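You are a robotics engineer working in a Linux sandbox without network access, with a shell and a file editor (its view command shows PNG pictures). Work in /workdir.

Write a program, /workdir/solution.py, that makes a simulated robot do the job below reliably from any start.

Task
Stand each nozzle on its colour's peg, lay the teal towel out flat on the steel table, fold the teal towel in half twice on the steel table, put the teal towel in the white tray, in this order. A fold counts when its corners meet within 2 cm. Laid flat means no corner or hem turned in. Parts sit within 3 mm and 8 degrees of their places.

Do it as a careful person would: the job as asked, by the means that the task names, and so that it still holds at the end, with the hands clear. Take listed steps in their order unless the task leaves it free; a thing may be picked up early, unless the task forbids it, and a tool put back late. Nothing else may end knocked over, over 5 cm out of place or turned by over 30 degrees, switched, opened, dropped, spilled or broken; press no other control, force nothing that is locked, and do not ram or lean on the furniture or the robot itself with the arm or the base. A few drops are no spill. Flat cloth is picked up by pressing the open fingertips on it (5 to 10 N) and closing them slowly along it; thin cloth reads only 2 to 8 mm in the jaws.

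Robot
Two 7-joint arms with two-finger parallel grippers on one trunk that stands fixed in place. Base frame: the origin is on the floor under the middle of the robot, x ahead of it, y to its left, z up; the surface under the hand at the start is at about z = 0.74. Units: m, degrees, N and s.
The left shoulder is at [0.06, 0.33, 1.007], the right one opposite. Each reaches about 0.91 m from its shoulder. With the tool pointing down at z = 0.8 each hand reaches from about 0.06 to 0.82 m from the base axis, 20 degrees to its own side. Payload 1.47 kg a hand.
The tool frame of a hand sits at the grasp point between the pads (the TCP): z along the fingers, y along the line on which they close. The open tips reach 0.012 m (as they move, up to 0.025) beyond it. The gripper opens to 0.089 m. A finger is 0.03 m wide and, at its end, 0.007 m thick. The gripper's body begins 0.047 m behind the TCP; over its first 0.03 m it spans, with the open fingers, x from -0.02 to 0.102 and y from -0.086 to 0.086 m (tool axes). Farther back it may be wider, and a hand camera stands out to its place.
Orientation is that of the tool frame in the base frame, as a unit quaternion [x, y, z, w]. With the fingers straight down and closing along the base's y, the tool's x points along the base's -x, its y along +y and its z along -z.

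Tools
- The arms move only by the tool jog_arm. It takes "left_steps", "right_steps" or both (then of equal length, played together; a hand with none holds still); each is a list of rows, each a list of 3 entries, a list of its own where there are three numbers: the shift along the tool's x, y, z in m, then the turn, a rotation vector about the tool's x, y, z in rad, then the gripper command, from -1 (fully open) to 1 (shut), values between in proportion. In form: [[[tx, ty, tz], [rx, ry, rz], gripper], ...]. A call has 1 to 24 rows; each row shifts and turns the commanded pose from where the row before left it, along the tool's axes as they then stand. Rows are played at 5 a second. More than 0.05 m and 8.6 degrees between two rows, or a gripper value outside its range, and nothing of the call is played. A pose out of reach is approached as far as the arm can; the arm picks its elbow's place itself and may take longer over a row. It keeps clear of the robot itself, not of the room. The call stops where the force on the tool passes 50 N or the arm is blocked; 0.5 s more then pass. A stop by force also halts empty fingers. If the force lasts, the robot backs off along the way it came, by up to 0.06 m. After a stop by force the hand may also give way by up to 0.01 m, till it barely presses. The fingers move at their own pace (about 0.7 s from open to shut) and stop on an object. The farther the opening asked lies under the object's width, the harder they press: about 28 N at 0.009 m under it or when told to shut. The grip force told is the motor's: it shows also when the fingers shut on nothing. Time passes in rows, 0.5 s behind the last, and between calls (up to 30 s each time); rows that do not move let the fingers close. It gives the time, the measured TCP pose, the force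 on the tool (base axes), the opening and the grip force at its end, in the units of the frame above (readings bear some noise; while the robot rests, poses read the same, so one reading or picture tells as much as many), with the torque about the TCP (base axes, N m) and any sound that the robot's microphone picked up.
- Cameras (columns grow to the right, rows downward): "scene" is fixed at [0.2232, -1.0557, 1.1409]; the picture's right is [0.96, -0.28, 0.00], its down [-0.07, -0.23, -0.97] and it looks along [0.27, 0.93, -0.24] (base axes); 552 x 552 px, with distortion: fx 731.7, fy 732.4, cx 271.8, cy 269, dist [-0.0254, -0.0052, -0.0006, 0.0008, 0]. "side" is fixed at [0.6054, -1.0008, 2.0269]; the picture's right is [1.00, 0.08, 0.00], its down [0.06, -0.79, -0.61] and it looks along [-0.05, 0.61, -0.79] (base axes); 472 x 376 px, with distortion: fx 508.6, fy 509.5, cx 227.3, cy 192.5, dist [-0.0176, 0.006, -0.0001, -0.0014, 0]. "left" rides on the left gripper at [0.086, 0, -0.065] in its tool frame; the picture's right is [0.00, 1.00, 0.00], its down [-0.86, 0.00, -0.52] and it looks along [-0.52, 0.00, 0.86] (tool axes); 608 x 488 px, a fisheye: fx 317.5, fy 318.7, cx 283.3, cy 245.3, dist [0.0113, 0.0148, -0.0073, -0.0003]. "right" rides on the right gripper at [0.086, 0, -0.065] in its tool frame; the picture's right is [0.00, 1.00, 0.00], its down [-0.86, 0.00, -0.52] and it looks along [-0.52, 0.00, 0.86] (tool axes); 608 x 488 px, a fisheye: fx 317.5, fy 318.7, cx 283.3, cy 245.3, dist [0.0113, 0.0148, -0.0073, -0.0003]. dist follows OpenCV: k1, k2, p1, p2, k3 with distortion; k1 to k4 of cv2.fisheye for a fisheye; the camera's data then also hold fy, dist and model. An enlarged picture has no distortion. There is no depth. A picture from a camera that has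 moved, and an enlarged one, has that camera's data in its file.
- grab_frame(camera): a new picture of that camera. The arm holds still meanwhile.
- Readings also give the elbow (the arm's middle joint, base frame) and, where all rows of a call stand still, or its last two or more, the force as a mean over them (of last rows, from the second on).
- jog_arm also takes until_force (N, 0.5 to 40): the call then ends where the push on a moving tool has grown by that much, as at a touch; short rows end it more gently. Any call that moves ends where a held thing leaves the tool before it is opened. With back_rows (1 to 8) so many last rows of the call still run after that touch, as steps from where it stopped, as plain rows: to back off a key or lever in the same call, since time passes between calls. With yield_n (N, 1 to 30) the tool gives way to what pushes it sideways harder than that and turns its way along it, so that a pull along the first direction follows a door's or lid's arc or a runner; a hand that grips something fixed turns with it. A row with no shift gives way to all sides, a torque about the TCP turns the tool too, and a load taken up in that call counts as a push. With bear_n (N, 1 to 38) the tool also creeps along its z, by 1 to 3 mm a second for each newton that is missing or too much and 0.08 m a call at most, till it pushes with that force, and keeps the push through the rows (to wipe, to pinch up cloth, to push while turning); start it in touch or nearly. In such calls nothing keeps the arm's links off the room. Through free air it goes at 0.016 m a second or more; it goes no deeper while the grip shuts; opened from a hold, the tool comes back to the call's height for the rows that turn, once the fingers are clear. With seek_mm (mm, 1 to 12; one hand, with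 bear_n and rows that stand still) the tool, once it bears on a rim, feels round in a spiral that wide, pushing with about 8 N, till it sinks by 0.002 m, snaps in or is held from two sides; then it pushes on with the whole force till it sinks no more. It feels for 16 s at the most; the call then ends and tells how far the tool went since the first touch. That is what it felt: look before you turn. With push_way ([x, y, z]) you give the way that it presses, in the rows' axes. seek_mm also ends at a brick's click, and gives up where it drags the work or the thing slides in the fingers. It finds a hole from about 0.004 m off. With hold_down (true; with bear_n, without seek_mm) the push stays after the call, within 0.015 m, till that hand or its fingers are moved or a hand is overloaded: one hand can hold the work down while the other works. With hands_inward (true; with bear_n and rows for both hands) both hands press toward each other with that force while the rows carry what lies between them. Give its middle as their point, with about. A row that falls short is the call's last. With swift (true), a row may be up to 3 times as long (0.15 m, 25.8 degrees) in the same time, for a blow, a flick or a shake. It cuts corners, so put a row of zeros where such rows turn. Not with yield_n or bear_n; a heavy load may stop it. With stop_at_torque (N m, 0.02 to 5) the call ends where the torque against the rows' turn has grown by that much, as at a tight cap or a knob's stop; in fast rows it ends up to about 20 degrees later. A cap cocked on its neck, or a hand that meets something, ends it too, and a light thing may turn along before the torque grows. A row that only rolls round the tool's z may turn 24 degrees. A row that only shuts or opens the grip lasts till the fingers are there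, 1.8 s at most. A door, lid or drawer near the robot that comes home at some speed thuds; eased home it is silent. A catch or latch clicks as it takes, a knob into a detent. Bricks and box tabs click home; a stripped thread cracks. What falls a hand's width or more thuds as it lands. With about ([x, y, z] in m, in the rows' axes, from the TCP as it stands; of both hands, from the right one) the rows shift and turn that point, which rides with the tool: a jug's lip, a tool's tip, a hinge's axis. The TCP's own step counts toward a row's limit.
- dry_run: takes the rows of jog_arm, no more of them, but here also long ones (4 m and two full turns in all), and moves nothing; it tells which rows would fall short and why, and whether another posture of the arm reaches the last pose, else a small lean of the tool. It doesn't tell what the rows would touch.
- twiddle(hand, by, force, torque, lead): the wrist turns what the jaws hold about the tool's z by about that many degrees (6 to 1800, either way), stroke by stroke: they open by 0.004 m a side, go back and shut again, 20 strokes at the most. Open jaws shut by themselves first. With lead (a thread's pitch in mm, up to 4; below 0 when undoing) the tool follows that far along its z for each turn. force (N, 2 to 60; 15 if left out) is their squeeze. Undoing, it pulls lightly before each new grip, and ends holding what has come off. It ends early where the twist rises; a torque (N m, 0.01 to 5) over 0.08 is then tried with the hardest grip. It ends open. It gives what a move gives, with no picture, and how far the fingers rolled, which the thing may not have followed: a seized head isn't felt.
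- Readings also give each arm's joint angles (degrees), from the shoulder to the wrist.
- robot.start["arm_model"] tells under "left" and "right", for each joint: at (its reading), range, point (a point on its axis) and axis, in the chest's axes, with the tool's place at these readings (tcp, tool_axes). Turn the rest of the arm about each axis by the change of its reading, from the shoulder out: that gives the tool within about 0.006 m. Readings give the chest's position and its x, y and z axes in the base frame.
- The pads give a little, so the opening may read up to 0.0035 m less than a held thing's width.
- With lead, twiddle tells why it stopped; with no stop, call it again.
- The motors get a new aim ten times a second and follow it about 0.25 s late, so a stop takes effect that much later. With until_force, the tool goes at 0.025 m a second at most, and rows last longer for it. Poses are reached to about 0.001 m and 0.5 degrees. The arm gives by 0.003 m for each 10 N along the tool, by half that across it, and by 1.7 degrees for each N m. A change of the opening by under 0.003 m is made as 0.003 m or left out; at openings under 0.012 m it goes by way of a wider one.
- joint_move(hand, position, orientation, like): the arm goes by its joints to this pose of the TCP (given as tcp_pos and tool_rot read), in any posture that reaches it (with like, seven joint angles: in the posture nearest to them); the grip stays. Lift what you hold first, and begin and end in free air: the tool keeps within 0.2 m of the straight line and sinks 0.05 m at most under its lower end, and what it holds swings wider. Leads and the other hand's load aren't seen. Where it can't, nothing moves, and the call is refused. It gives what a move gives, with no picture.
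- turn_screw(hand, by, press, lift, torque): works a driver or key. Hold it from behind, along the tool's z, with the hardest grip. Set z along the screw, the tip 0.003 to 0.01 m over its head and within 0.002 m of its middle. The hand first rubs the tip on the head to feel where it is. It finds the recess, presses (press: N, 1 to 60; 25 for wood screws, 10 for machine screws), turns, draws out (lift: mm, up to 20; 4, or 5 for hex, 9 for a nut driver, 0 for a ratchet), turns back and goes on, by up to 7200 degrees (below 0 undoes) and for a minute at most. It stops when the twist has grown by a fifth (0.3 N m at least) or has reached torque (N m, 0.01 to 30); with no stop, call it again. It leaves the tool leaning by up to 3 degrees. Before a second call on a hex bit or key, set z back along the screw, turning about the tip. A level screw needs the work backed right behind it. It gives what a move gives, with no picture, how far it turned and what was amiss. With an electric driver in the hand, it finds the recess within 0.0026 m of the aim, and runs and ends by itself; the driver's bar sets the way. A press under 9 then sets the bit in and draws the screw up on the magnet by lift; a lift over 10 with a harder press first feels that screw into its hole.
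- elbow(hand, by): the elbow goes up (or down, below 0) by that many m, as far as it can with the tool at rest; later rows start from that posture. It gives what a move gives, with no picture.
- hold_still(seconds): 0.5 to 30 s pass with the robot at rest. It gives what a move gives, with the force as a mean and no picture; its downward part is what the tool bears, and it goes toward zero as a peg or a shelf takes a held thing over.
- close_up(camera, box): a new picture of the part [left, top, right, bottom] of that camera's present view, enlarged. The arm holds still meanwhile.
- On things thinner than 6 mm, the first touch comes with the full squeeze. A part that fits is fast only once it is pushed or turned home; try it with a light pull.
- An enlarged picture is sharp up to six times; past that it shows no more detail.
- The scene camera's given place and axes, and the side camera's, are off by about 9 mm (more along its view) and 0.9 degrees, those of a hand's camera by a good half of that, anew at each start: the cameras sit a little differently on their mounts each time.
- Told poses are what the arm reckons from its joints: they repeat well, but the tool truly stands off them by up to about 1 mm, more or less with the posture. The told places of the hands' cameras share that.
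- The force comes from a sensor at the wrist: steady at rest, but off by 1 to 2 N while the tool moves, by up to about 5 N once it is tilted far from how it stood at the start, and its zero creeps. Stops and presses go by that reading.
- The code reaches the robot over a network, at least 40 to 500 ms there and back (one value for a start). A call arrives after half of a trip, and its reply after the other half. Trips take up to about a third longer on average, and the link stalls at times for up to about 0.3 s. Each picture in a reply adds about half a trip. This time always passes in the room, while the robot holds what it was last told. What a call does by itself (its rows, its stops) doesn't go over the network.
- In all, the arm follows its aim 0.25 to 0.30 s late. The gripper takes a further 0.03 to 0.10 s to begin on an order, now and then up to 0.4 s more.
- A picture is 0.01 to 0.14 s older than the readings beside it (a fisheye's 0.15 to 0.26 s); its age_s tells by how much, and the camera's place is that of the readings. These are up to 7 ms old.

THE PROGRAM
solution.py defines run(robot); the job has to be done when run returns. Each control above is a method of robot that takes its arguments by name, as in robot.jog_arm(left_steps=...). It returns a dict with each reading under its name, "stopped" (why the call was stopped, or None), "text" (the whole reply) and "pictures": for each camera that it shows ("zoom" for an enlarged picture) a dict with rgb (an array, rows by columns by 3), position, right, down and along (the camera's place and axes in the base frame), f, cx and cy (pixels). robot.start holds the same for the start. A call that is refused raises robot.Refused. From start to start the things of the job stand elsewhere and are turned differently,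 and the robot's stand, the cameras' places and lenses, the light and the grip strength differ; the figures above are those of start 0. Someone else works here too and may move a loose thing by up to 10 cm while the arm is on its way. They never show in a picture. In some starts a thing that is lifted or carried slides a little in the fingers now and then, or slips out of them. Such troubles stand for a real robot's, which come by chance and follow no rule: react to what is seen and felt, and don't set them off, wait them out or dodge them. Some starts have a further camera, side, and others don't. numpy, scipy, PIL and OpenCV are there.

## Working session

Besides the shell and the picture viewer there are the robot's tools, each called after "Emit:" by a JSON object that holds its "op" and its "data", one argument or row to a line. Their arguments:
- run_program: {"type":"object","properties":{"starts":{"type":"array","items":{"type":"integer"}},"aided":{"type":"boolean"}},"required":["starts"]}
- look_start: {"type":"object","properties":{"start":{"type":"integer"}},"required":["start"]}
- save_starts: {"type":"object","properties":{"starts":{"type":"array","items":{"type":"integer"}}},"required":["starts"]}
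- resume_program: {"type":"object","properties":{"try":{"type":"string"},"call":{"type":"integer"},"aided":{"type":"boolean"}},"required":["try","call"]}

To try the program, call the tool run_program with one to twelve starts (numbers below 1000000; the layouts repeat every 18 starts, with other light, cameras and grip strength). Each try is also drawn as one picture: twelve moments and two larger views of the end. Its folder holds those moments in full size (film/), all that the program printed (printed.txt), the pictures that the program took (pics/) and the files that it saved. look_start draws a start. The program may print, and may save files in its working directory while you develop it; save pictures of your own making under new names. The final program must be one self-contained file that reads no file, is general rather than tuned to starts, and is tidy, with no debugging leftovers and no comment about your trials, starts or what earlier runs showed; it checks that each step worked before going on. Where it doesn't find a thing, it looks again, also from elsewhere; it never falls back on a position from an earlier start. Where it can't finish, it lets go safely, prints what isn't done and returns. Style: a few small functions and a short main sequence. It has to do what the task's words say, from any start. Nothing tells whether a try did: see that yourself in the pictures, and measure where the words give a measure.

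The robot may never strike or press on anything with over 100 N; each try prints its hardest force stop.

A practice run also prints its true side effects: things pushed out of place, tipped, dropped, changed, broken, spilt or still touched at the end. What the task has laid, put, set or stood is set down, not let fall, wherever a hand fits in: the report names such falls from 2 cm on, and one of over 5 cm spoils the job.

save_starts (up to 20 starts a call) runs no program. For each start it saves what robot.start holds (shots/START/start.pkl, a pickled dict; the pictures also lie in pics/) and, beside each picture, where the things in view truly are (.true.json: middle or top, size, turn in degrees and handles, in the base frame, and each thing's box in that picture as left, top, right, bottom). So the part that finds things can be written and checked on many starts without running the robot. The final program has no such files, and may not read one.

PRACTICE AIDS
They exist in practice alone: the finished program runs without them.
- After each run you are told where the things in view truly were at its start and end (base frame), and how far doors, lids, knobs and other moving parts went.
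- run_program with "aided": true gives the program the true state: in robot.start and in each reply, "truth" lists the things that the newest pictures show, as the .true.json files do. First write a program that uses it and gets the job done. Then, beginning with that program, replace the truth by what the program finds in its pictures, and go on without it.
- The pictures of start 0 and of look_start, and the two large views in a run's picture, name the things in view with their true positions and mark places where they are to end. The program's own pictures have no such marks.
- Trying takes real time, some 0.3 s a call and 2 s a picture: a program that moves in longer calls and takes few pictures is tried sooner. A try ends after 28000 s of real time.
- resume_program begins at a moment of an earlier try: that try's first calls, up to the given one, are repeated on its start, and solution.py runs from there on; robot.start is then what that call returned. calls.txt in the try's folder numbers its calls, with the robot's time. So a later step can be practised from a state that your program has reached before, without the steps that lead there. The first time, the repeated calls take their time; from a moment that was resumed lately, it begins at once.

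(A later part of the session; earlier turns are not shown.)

View /workdir/pics/m0.png

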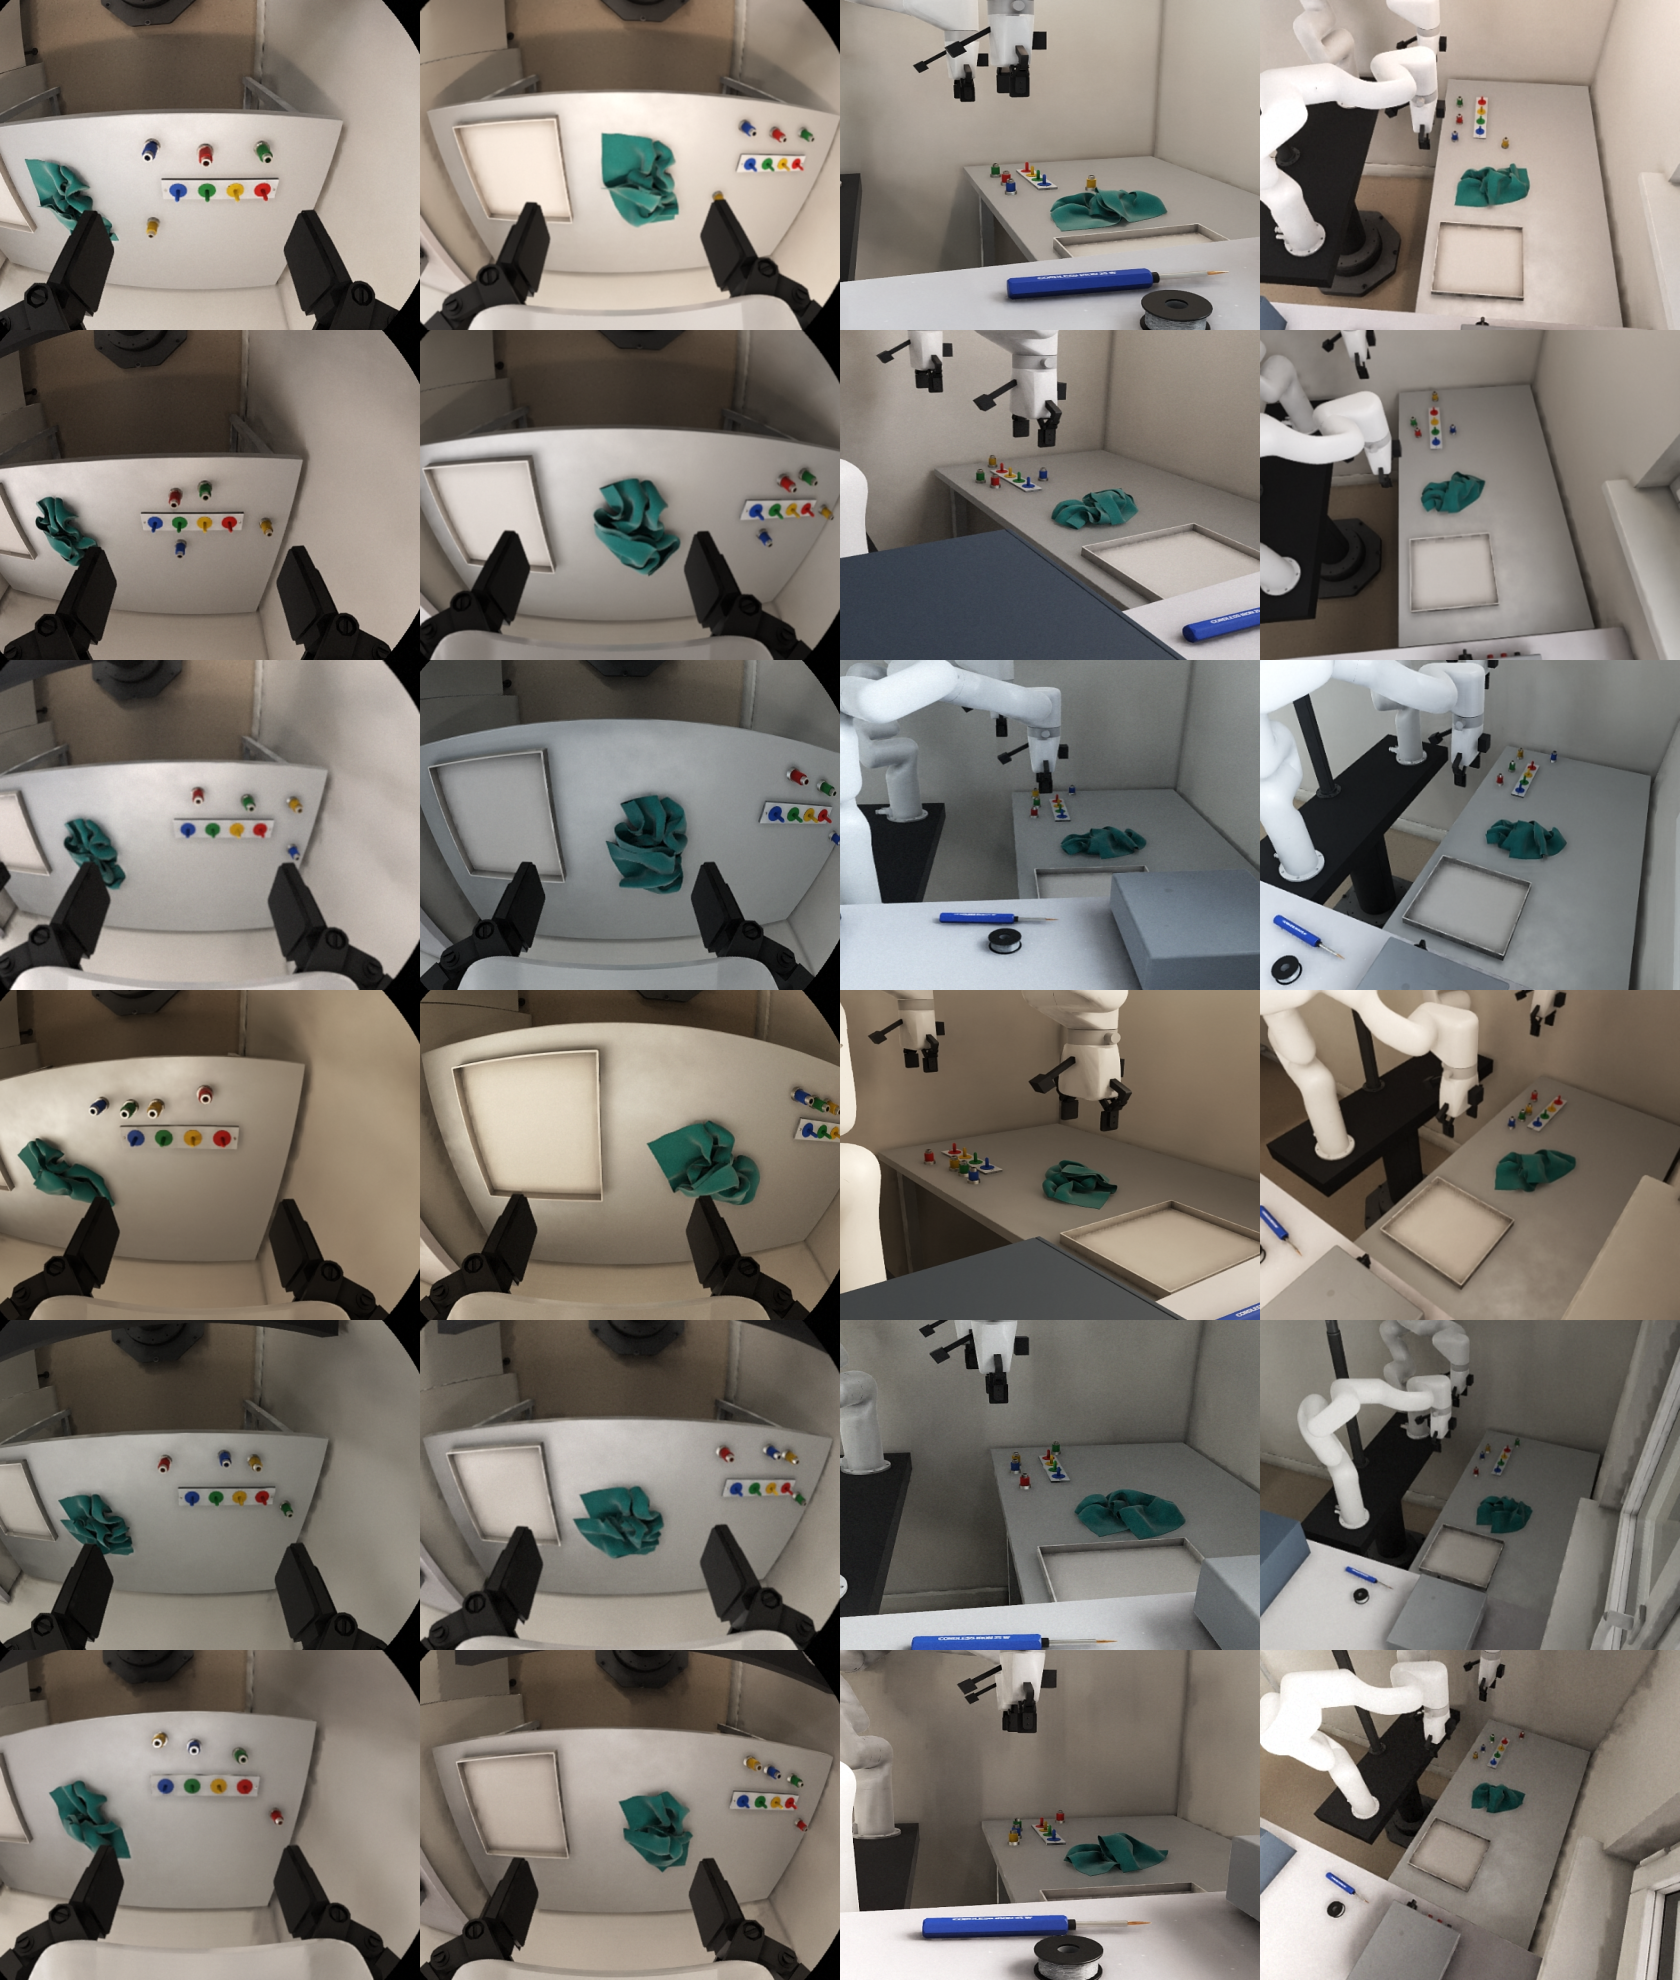

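View /workdir/pics/m1.png

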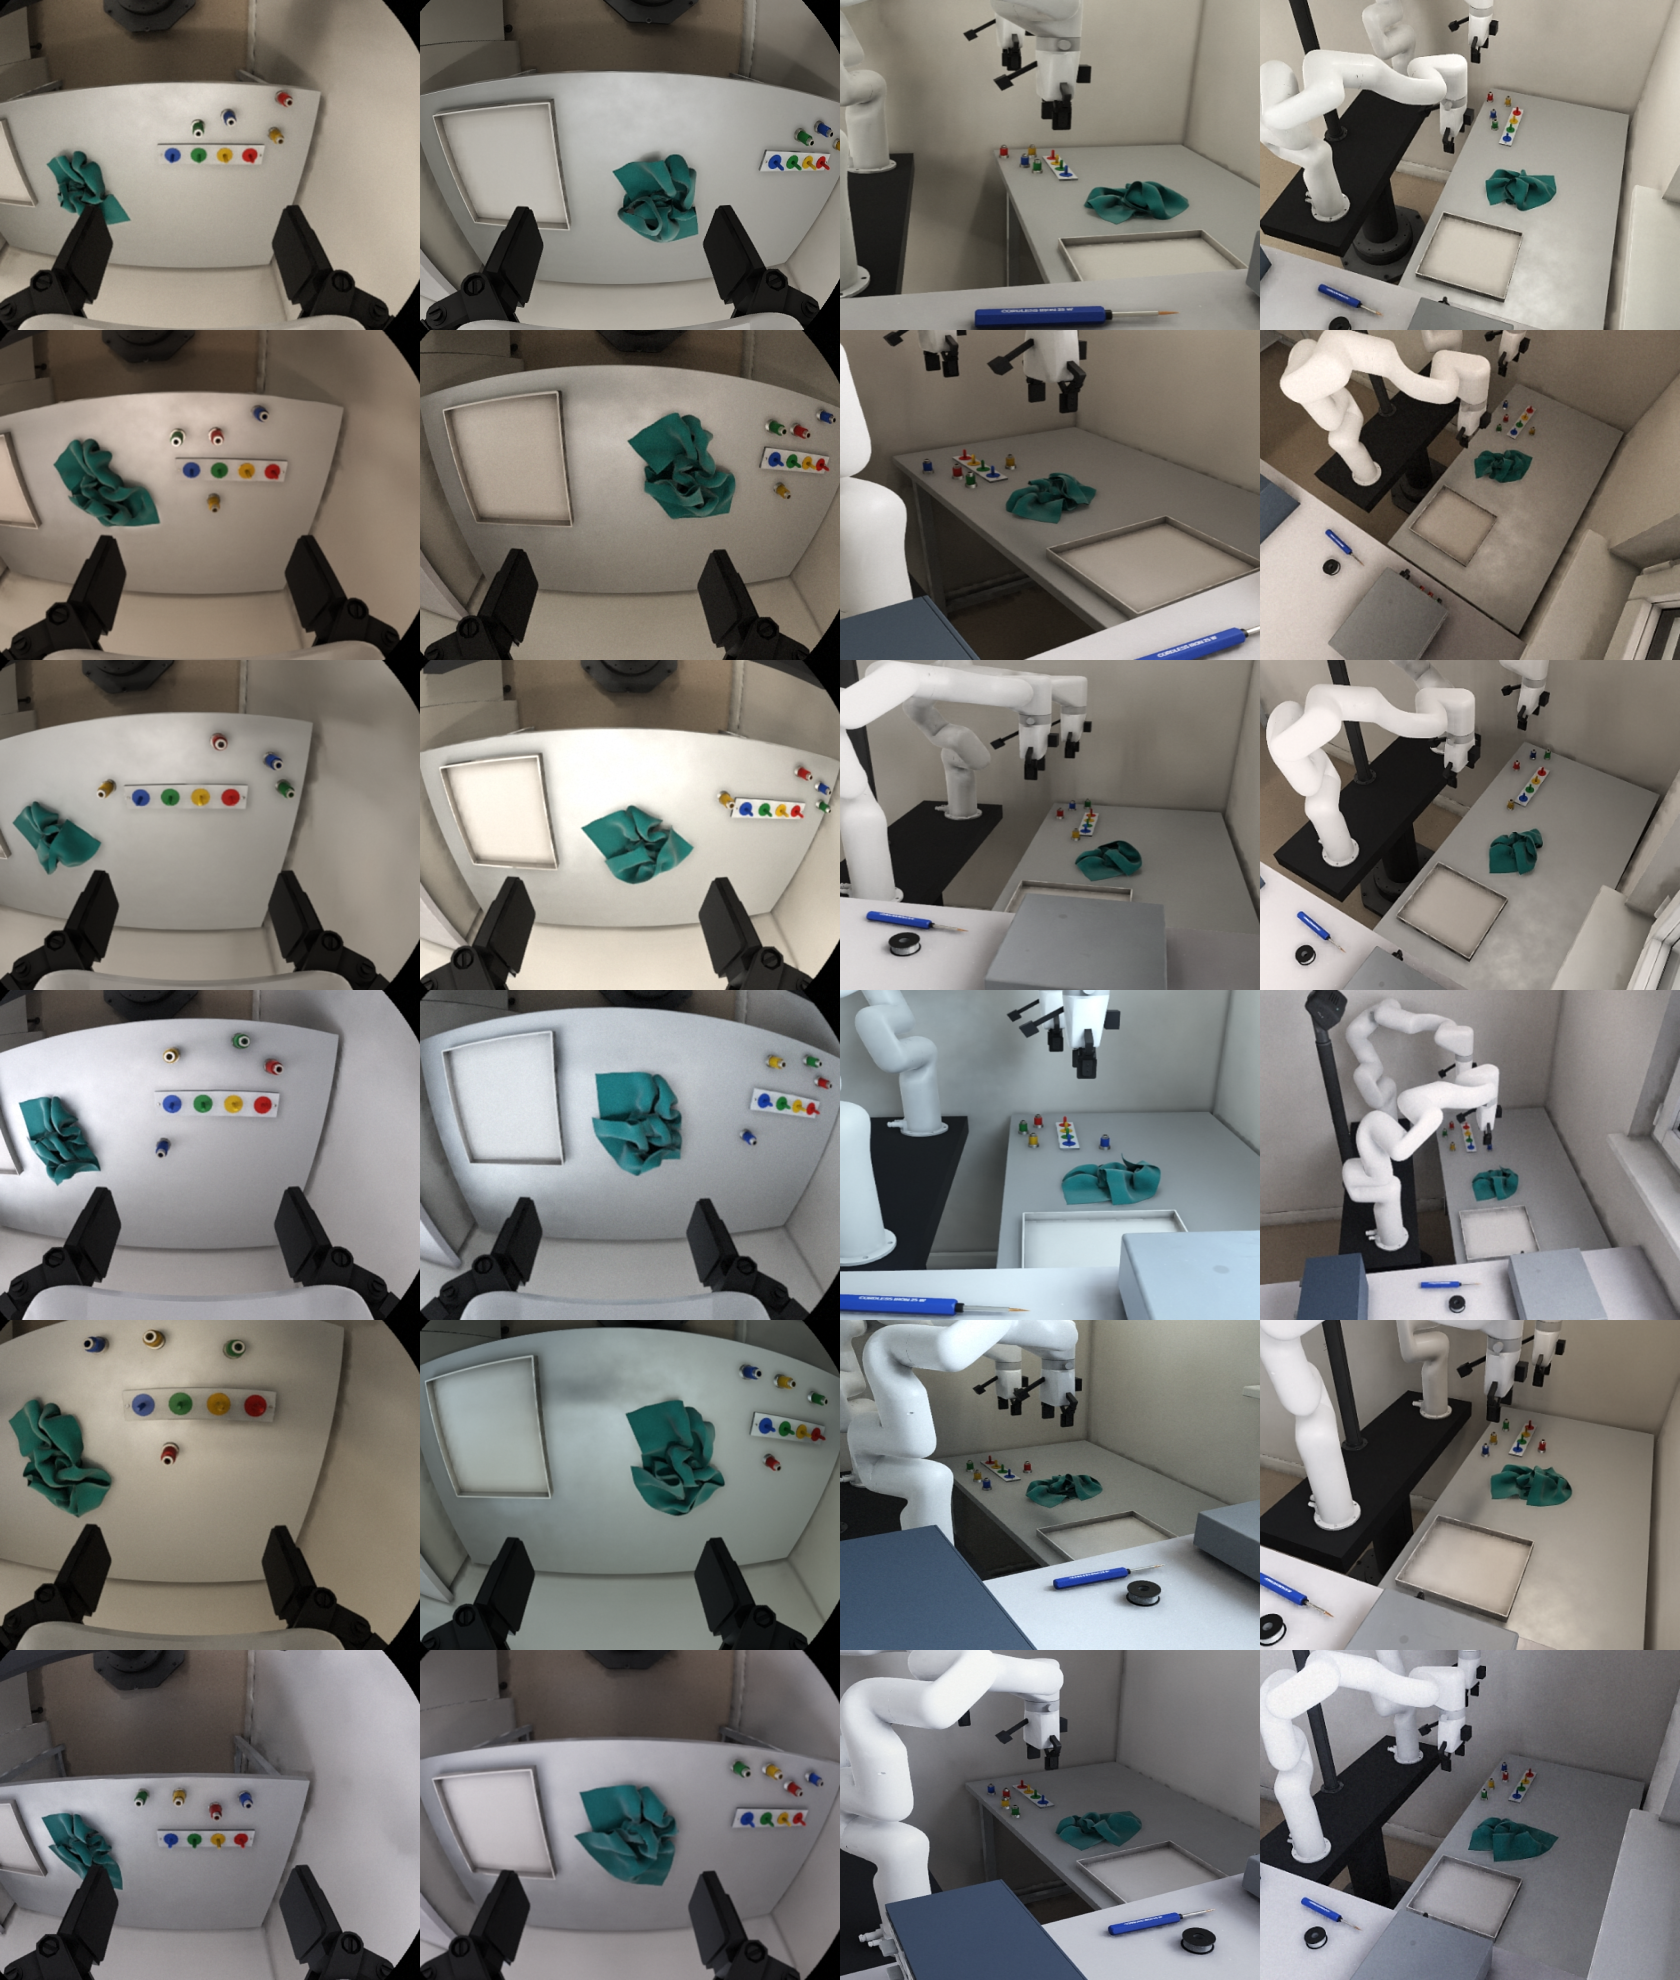

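View /workdir/pics/m2.png

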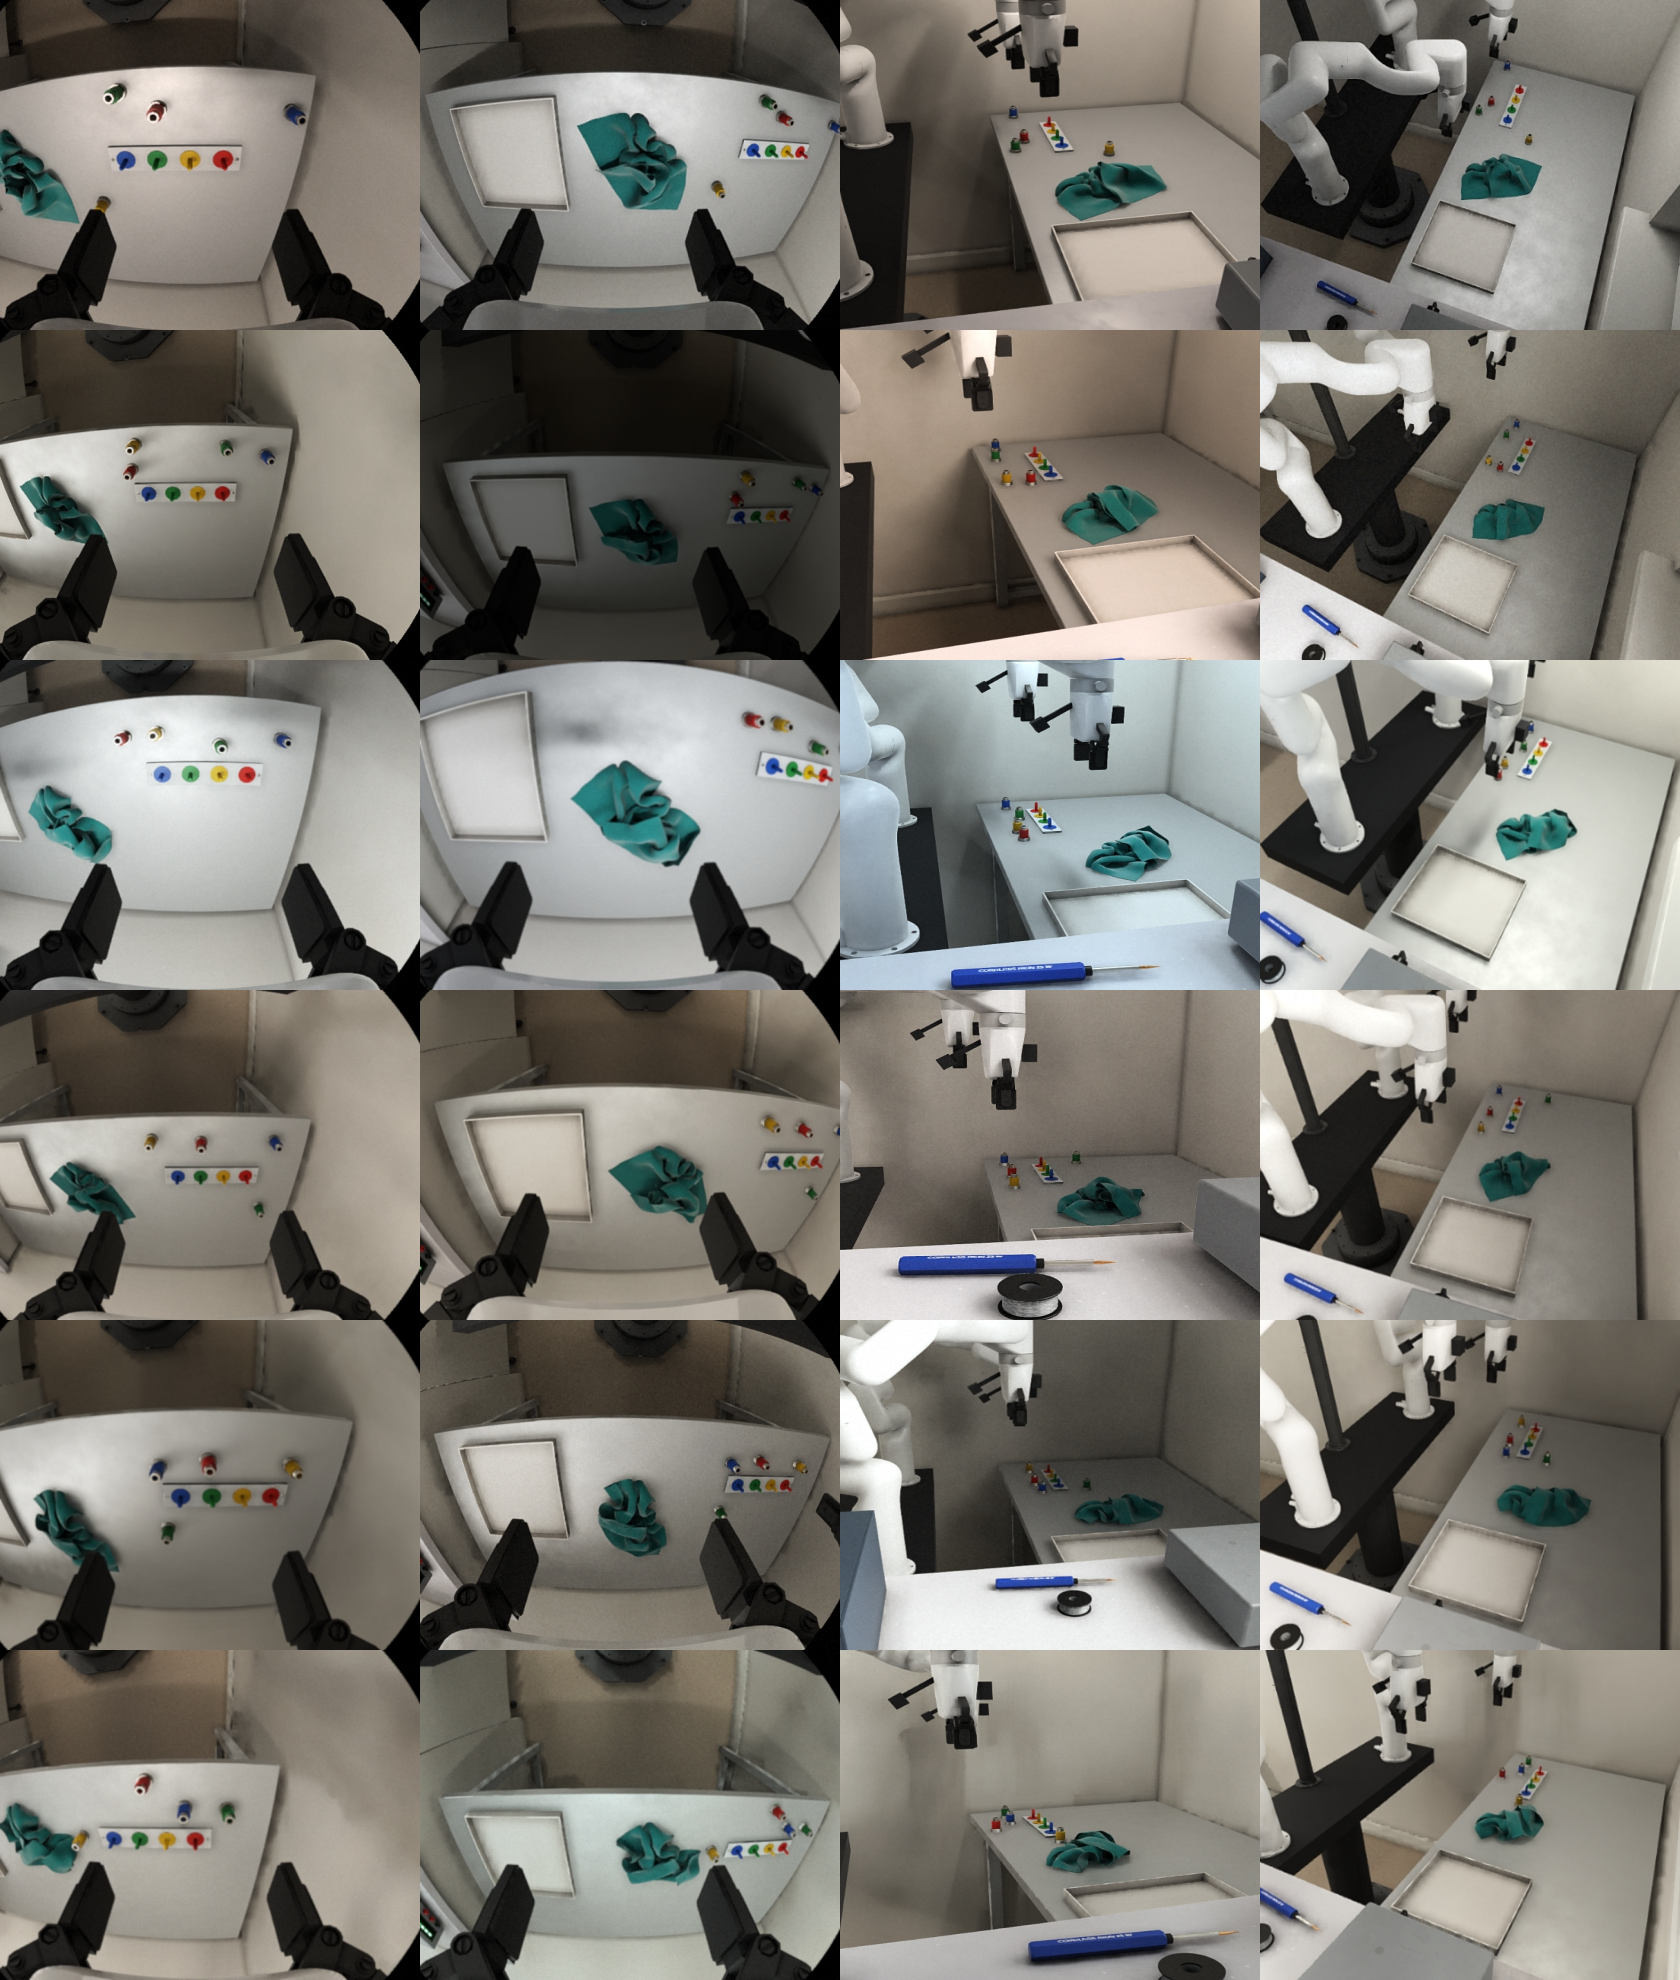

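```bash
mkdir -p /workdir/dev; cd /workdir/dev; cat > base0.py <<'E'
import numpy as np, cv2, pickle, time
from scipy.spatial.transform import Rotation as Rot

HANDS = ("left", "right")

def down(yaw=0.0, pitch=0.0, roll=0.0):
    """Fingers down; yaw about the vertical, pitch swings the tips forward, roll swings them to the left."""
    return (Rot.from_euler("z", yaw, degrees=True) * Rot.from_euler("y", -pitch, degrees=True)
            * Rot.from_euler("x", roll, degrees=True) * Rot.from_quat([0, 1, 0, 0]))

def gcmd(width):
    return float(np.clip(1 - 2 * width / 0.089, -1, 1))

class Rig:
    def __init__(s, robot):
        s.robot = robot
        s.r = dict(robot.start)
        s.grip = {h: (1.0 if s.r[h + "_grasp_force"] > 5 else gcmd(s.r[h + "_grip_width"] + 0.0002)) for h in HANDS}
        s.n = 0
        s.log = []
    def call(s, name, **k):
        r = getattr(s.robot, name)(**k)
        s.n += 1
        s.r.update(r)
        return r
    def pos(s, h): return np.array(s.r[h + "_tcp_pos"])
    def rot(s, h): return Rot.from_quat(s.r[h + "_tool_rot"])
    def force(s, h): return np.array(s.r[h + "_wrist_force"])
    def width(s, h): return s.r[h + "_grip_width"]
    def rows(s, h, poses):
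        p, R = s.pos(h), s.rot(h)
        out = []
        for q, Q, g in poses:
            out.append([R.inv().apply(q - p).tolist(), (R.inv() * Q).as_rotvec().tolist(), g])
            p, R = q, Q
        return out
    def play(s, tracks, **k):
        n = len(next(iter(tracks.values())))
        for i in range(0, n, 24):
            r = s.call("jog_arm", **{h + "_steps": s.rows(h, t[i:i + 24]) for h, t in tracks.items()}, **k)
            for h, t in tracks.items(): s.grip[h] = t[i:i + 24][-1][2]
            if r["stopped"]:
                print("stopped:", r["stopped"]); break
        return r
    def path(s, ways, step=0.04, turn=8.0, **k):
        """ways: hand -> list of (pos, rot or None, grip or None), equally many for both hands"""
        cur = {h: (s.pos(h), s.rot(h), s.grip[h]) for h in ways}
        tracks = {h: [] for h in ways}
        for j in range(len(next(iter(ways.values())))):
            nxt = {}
            for h, w in ways.items():
                p, R, g = (tuple(w[j]) + (None, None))[:3]
                nxt[h] = (cur[h][0] if p is None else np.array(p, float), cur[h][1] if R is None else R, cur[h][2] if g is None else g)
            n = max(1, *(int(np.ceil(max(np.linalg.norm(nxt[h][0] - cur[h][0]) / step,
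                    np.degrees((cur[h][1].inv() * nxt[h][1]).magnitude()) / turn))) for h in ways))
            for h in ways:
                (p, R, g), (q, Q, f) = cur[h], nxt[h]
                v = (R.inv() * Q).as_rotvec()
                tracks[h] += [(p + (q - p) * t, R * Rot.from_rotvec(v * t), g + (f - g) * t) for t in np.arange(1, n + 1) / n]
            cur = nxt
        return s.play(tracks, **k)
    def go(s, h, p=None, R=None, g=None, **k):
        return s.path({h: [(p, R, g)]}, **k)
    def setgrip(s, grips, n=1, **k):
        tr = {}
        for h, g in grips.items():
            tr[h + "_steps"] = [[[0, 0, 0], [0, 0, 0], s.grip[h] + (g - s.grip[h]) * (i + 1) / n] for i in range(n)]
            s.grip[h] = g
        return s.call("jog_arm", **tr, **k)
    def shot(s, cam, tag=None):
        r = s.call("grab_frame", camera=cam)
        p = r["pictures"][cam]
        if tag: pickle.dump(r, open(f"{tag}.pkl", "wb"))
        return p
    def towel(s):
        for t in s.r.get("truth", []) if isinstance(s.r.get("truth"), list) else s.r.get("truth", {}).get("things", []):
            if "towel" in t["name"]: return t
E
cat > e1.py <<'E'
def run(robot):
    g = Rig(robot)
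    print(type(robot.start.get("truth")), robot.start.get("truth"))
    t=time.time()
    r = g.go("left", [0.56, 0.25, 0.86], down())
    print(time.time()-t, {k: v for k, v in r.items() if k not in ("pictures",)}, list(r["pictures"]))
    t=time.time()
    p = g.shot("left", "a")
    print(time.time()-t)
    r = g.call("close_up", camera="left", box=[200, 150, 360, 280])
    print(r["text"], {k:v for k,v in r["pictures"]["zoom"].items() if k!="rgb"})
    r = g.call("close_up", camera="scene", box=[190, 255, 290, 335])
    r = g.go("right", [0.66, -0.08, 0.93], down(0,-15))
    p = g.shot("right", "b")
    r = g.call("close_up", camera="right", box=[180, 60, 420, 300])
    r = g.go("left", [0.46, 0.25, 0.84], down(0, 30))
    p = g.shot("left", "c")
    r = g.call("close_up", camera="left", box=[200, 100, 360, 260])
E
cat base0.py e1.py > ../solution.py
```

```text
(no output)
```

Emit:
{"op": "run_program", "data": {
  "starts": [0],
  "aided": true
}}

```text
start 0: the program ran to its end; ended at 7 s after 10 calls; force stops 0; side effects: none; picture: runs/002_start0/film.png
truly, at the start (base frame, m): red flow nozzle middle [0.508, 0.223, 0.762], turned -17.0 degrees; yellow flow nozzle middle [0.687, 0.114, 0.762], turned -131.0 degrees; green flow nozzle middle [0.502, 0.321, 0.762], turned 97.0 degrees; blue flow nozzle middle [0.498, 0.133, 0.762], turned 19.0 degrees; teal towel middle [0.648, -0.072, 0.758], its own corners [[0.592, -0.059, 0.741], [0.521, -0.165, 0.741], [0.639, -0.17, 0.764], [0.765, 0.013, 0.741]], 34% lying open; steel table top [0.735, -0.05, 0.74], turned -90.0 degrees; white tray top [0.615, -0.365, 0.744], turned -90.0 degrees; white tray middle [0.615, -0.365, 0.752], turned -90.0 degrees
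truly, at the end (base frame, m): red flow nozzle middle [0.508, 0.223, 0.762], turned -17.0 degrees; yellow flow nozzle middle [0.687, 0.114, 0.762], turned -131.0 degrees; green flow nozzle middle [0.502, 0.321, 0.762], turned 97.0 degrees; blue flow nozzle middle [0.498, 0.133, 0.762], turned 19.0 degrees; teal towel middle [0.648, -0.072, 0.758], its own corners [[0.592, -0.059, 0.741], [0.521, -0.165, 0.741], [0.639, -0.17, 0.764], [0.765, 0.013, 0.741]], 34% lying open; white tray top [0.615, -0.365, 0.744], turned -90.0 degrees; white tray middle [0.615, -0.365, 0.752], turned -90.0 degrees
60.0]\nchest position: [0.0, -0.0, 1.0071]\nchest axes: [[1.0, 0.0, 0.0], [0.0, 1.0, 0.0], [0.0, 0.0, 1.0]]", 'clock': 1.8, 'left_tcp_pos': [0.5603, 0.2501, 0.8605], 'left_tool_rot': [0.001, 1.0, 0.0, -0.001], 'left_wrist_force': [0.1, 0.0, 0.4], 'left_moment': [0.0, 0.0, -0.01], 'left_grip_width': 0.0888, 'left_grasp_force': 0.1, 'left_joint angles': [18.8, 14.7, -10.2, 117.3, 3.5, 48.5, -173.5], 'left_elbow': [0.1809, 0.2992, 1.2769], 'right_tcp_pos': [0.4427, -0.1339, 1.0608], 'right_tool_rot': [-0.002, 1.0, 0.0, 0.001], 'right_wrist_force': [0.4, -0.1, -0.2], 'right_moment': [0.01, 0.05, 0.02], 'right_grip_width': 0.0888, 'right_grasp_force': 0.0, 'right_joint angles': [56.3, -10.9, -26.3, 111.9, -5.0, 77.9, -148.8], 'right_elbow': [0.0739, -0.35, 1.3041], "left joints allow a turn about the tool's z of": [0.0, -360.0], 'chest position': [0.0, -0.0, 1.0071], 'chest axes': [[1.0, 0.0, 0.0], [0.0, 1.0, 0.0], [0.0, 0.0, 1.0]], 'truth': [{'name': 'red flow nozzle', 'centre': [0.508, 0.223, 0.762], 'size': [0.028, 0.028, 0.044], 'yaw': -17.0, 'tilt': 0, 'foot_top_z': [0.74, 0.784]}, {'name': 'yellow flow nozzle', 'centre': [0.687, 0.114, 0.762], 'size': [0.028, 0.028, 0.044], 'yaw':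 -131.0, 'tilt': 0, 'foot_top_z': [0.74, 0.784]}, {'name': 'green flow nozzle', 'centre': [0.502, 0.321, 0.762], 'size': [0.028, 0.028, 0.044], 'yaw': 97.0, 'tilt': 0, 'foot_top_z': [0.74, 0.784]}, {'name': 'blue flow nozzle', 'centre': [0.498, 0.133, 0.762], 'size': [0.028, 0.028, 0.044], 'yaw': 19.0, 'tilt': 0, 'foot_top_z': [0.74, 0.784]}, {'name': 'teal towel', 'centre': [0.648, -0.072, 0.758], 'corners': [[0.765, -0.106, 0.741], [0.765, 0.013, 0.741], [0.55, -0.03, 0.762], [0.521, -0.165, 0.741]], 'top_z': 0.799, 'own_corners': [[0.592, -0.059, 0.741], [0.521, -0.165, 0.741], [0.639, -0.17, 0.764], [0.765, 0.013, 0.741]], 'lies_open': 0.34}, {'name': 'steel table', 'top': [0.735, -0.05, 0.74], 'size': [1.044, 0.574], 'yaw': -90.0}, {'name': 'white tray', 'top': [0.615, -0.365, 0.744], 'size': [0.232, 0.262], 'yaw': -90.0}, {'name': 'white tray', 'centre': [0.615, -0.365, 0.752], 'size': [0.24, 0.27, 0.024], 'yaw': -90.0, 'tilt': 0, 'foot_top_z': [0.74, 0.764]}]} []
1.9232280254364014
3.61 times; it has an f, cx and cy of its own {'position': array([0.4733, 0.2507, 0.9249]), 'right': array([1.e-04, 1.e+00, 3.e-04]), 'down': array([ 8.556e-01, -2.000e-04,  5.177e-01]), 'along': array([ 5.177e-01,  2.000e-04, -8.556e-01]), 'f': 1146.5, 'cx': 316.9, 'cy': 420.3, 'age_s': 0.155}
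```

```bash
cd /workdir; ls -R runs/002_start0; cat runs/002_start0/calls.txt; head -c 1800 runs/002_start0/printed.txt | tail -c 700; grep -o "text.\{400\}" runs/002_start0/printed.txt | head -3; cd runs/002_start0/pics; python3 -c "
import glob,numpy as np,cv2
fs=sorted(glob.glob('*.png')); print(fs)
im=[cv2.resize(cv2.imread(f),(600,490)) for f in fs if not f.startswith('000')]
while len(im)%3: im.append(im[0]*0)
cv2.imwrite('/workdir/pics/v.png',np.vstack([np.hstack(im[i:i+3]) for i in range(0,len(im),3)]))"
```

```text
runs/002_start0:
a.pkl
b.pkl
c.pkl
calls.txt
film
film.png
pics
printed.txt
solution.py

runs/002_start0/film:
00_0s.png
01_0s.png
02_0s.png
03_5s.png
04_5s.png
05_5s.png
06_5s.png
07_5s.png
08_5s.png
09_7s.png
10_7s.png
11_7s.png

runs/002_start0/pics:
000_left.json
000_left.png
000_right.json
000_right.png
000_scene.json
000_scene.png
000_side.json
000_side.png
002_left.json
002_left.png
003_zoom.json
003_zoom.png
004_zoom.json
004_zoom.png
006_right.json
006_right.png
008_zoom.json
008_zoom.png
010_left.json
010_left.png
011_zoom.json
011_zoom.png
1 1.8 s jog_arm
2 1.9 s grab_frame
3 2.0 s close_up
4 2.2 s close_up
5 4.9 s jog_arm
6 5.0 s grab_frame
7 5.2 s close_up
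8 7.1 s jog_arm
9 7.2 s grab_frame
10 7.3 s close_up
0}, {'name': 'white tray', 'centre': [0.615, -0.365, 0.752], 'size': [0.24, 0.27, 0.024], 'yaw': -90.0, 'tilt': 0, 'foot_top_z': [0.74, 0.764]}]
3.642822265625 {'stopped': None, 'text': "clock: 1.8\nleft_tcp_pos: [0.5603, 0.2501, 0.8605]\nleft_tool_rot: [0.001, 1.0, 0.0, -0.001]\nleft_wrist_force: [0.1, 0.0, 0.4]\nleft_moment: [0.0, 0.0, -0.01]\nleft_grip_width: 0.0888\nleft_grasp_force: 0.1\nleft_joint angles: [18.8, 14.7, -10.2, 117.3, 3.5, 48.5, -173.5]\nleft_elbow: [0.1809, 0.2992, 1.2769]\nright_tcp_pos: [0.4427, -0.1339, 1.0608]\nright_tool_rot: [-0.002, 1.0, 0.0, 0.001]\nright_wrist_force: [0.4, -0.1, -0.2]\nright_moment: [0.01, 0.05, 0.02]\nright_grip_width: 0.0888\nright_grasp_forcetext': "clock: 1.8\nleft_tcp_pos: [0.5603, 0.2501, 0.8605]\nleft_tool_rot: [0.001, 1.0, 0.0, -0.001]\nleft_wrist_force: [0.1, 0.0, 0.4]\nleft_moment: [0.0, 0.0, -0.01]\nleft_grip_width: 0.0888\nleft_grasp_force: 0.1\nleft_joint angles: [18.8, 14.7, -10.2, 117.3, 3.5, 48.5, -173.5]\nleft_elbow: [0.1809, 0.2992, 1.2769]\nright_tcp_pos: [0.4427, -0.1339, 1.0608]\nright_tool_rot: [-0.002, 1.0, 0.0, 0.001]
['000_left.png', '000_right.png', '000_scene.png', '000_side.png', '002_left.png', '003_zoom.png', '004_zoom.png', '006_right.png', '008_zoom.png', '010_left.png', '011_zoom.png']
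```

View /workdir/pics/v.png

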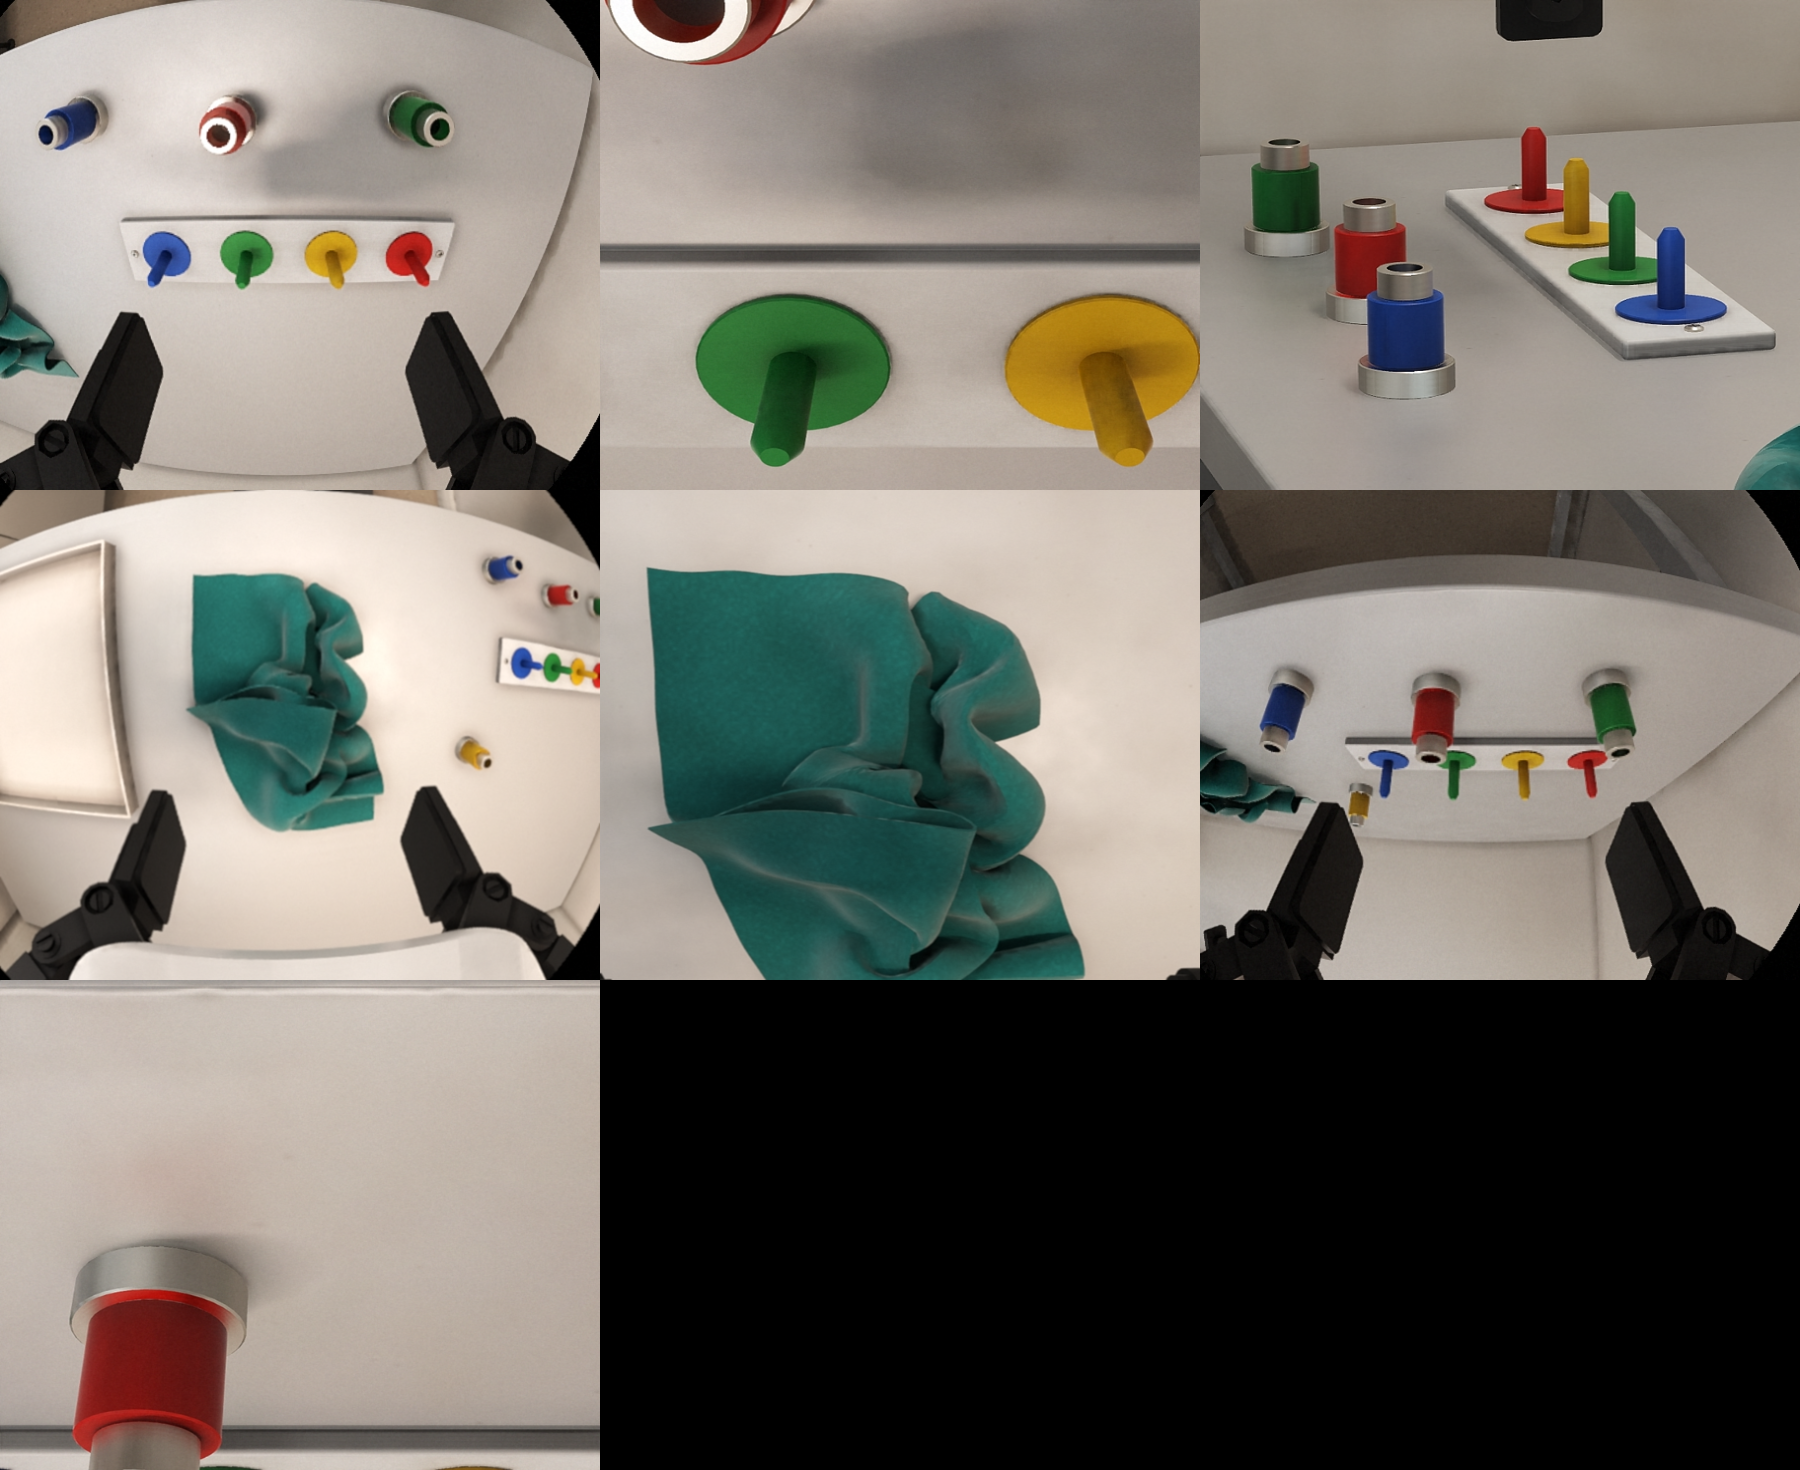

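```bash
cd /workdir/dev; cat > view.py <<'E'
import glob,sys,numpy as np,cv2
def mont(fs,out='/workdir/pics/v.png',w=400,h=330,cols=4):
    im=[]
    for f in fs:
        a=cv2.imread(f) if isinstance(f,str) else f
        s=min(w/a.shape[1],h/a.shape[0]); a=cv2.resize(a,None,fx=s,fy=s,interpolation=cv2.INTER_AREA)
        b=np.zeros((h,w,3),np.uint8); b[:a.shape[0],:a.shape[1]]=a[:h,:w]
        if isinstance(f,str): cv2.putText(b,'/'.join(f.split('/')[-1:])[:-4],(3,14),0,0.5,(0,0,255),1)
        im.append(b)
    while len(im)%cols: im.append(im[0]*0)
    cv2.imwrite(out,np.vstack([np.hstack(im[i:i+cols]) for i in range(0,len(im),cols)]))
if __name__=='__main__':
    w,h,cols=map(int,sys.argv[1].split('x'))
    mont([f for f in sys.argv[2:] if '/000_' not in f],w=w,h=h,cols=cols)
E
cat > e2.py <<'E'
def st(g, h, tag):
    t = g.towel()
    print(tag, "clock", g.r["clock"], "wall", round(time.time()-T0), g.pos(h), g.force(h), g.width(h), g.r[h+"_grasp_force"], t and (t["own_corners"], t["lies_open"]))
def run(robot):
    global T0
    T0 = time.time()
    g = Rig(robot)
    h = "right"
    c = np.array([0.521, -0.165]) + np.array([0.02, 0.02])
    g.go(h, [*c, 0.79], down(), gcmd(0.04)); st(g, h, "above")
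    g.shot(h)
    r = g.go(h, [*c, 0.745], until_force=4); st(g, h, "touch")
    g0 = g.grip[h]
    r = g.call("jog_arm", right_steps=[[[0,0,0],[0,0,0],g0]]*2+[[[0,0,0],[0,0,0],g0+(1-g0)*(i+1)/8] for i in range(8)]+[[[0,0,0],[0,0,0],1]], bear_n=7); g.grip[h]=1; st(g, h, "pinch")
    print(r["text"].split("\n")[0:2], r["stopped"])
    g.shot(h)
    g.go(h, [*c, 0.82], step=0.02); st(g, h, "lift")
    g.shot(h)
    g.go(h, [0.6, -0.05, 1.0], step=0.03); st(g, h, "lift")
    g.shot("scene")
    g.go(h, [0.6, -0.05, 1.24], step=0.03); st(g, h, "lift")
    g.shot("scene"); st(g, h, "lift")
    g.shot("side")
    g.shot(h)
    g.call("hold_still", seconds=2)
    g.shot("scene"); st(g, h, "lift")
    g.shot("left")
E
cat base0.py e2.py > ../solution.py
```

```text
(no output)
```

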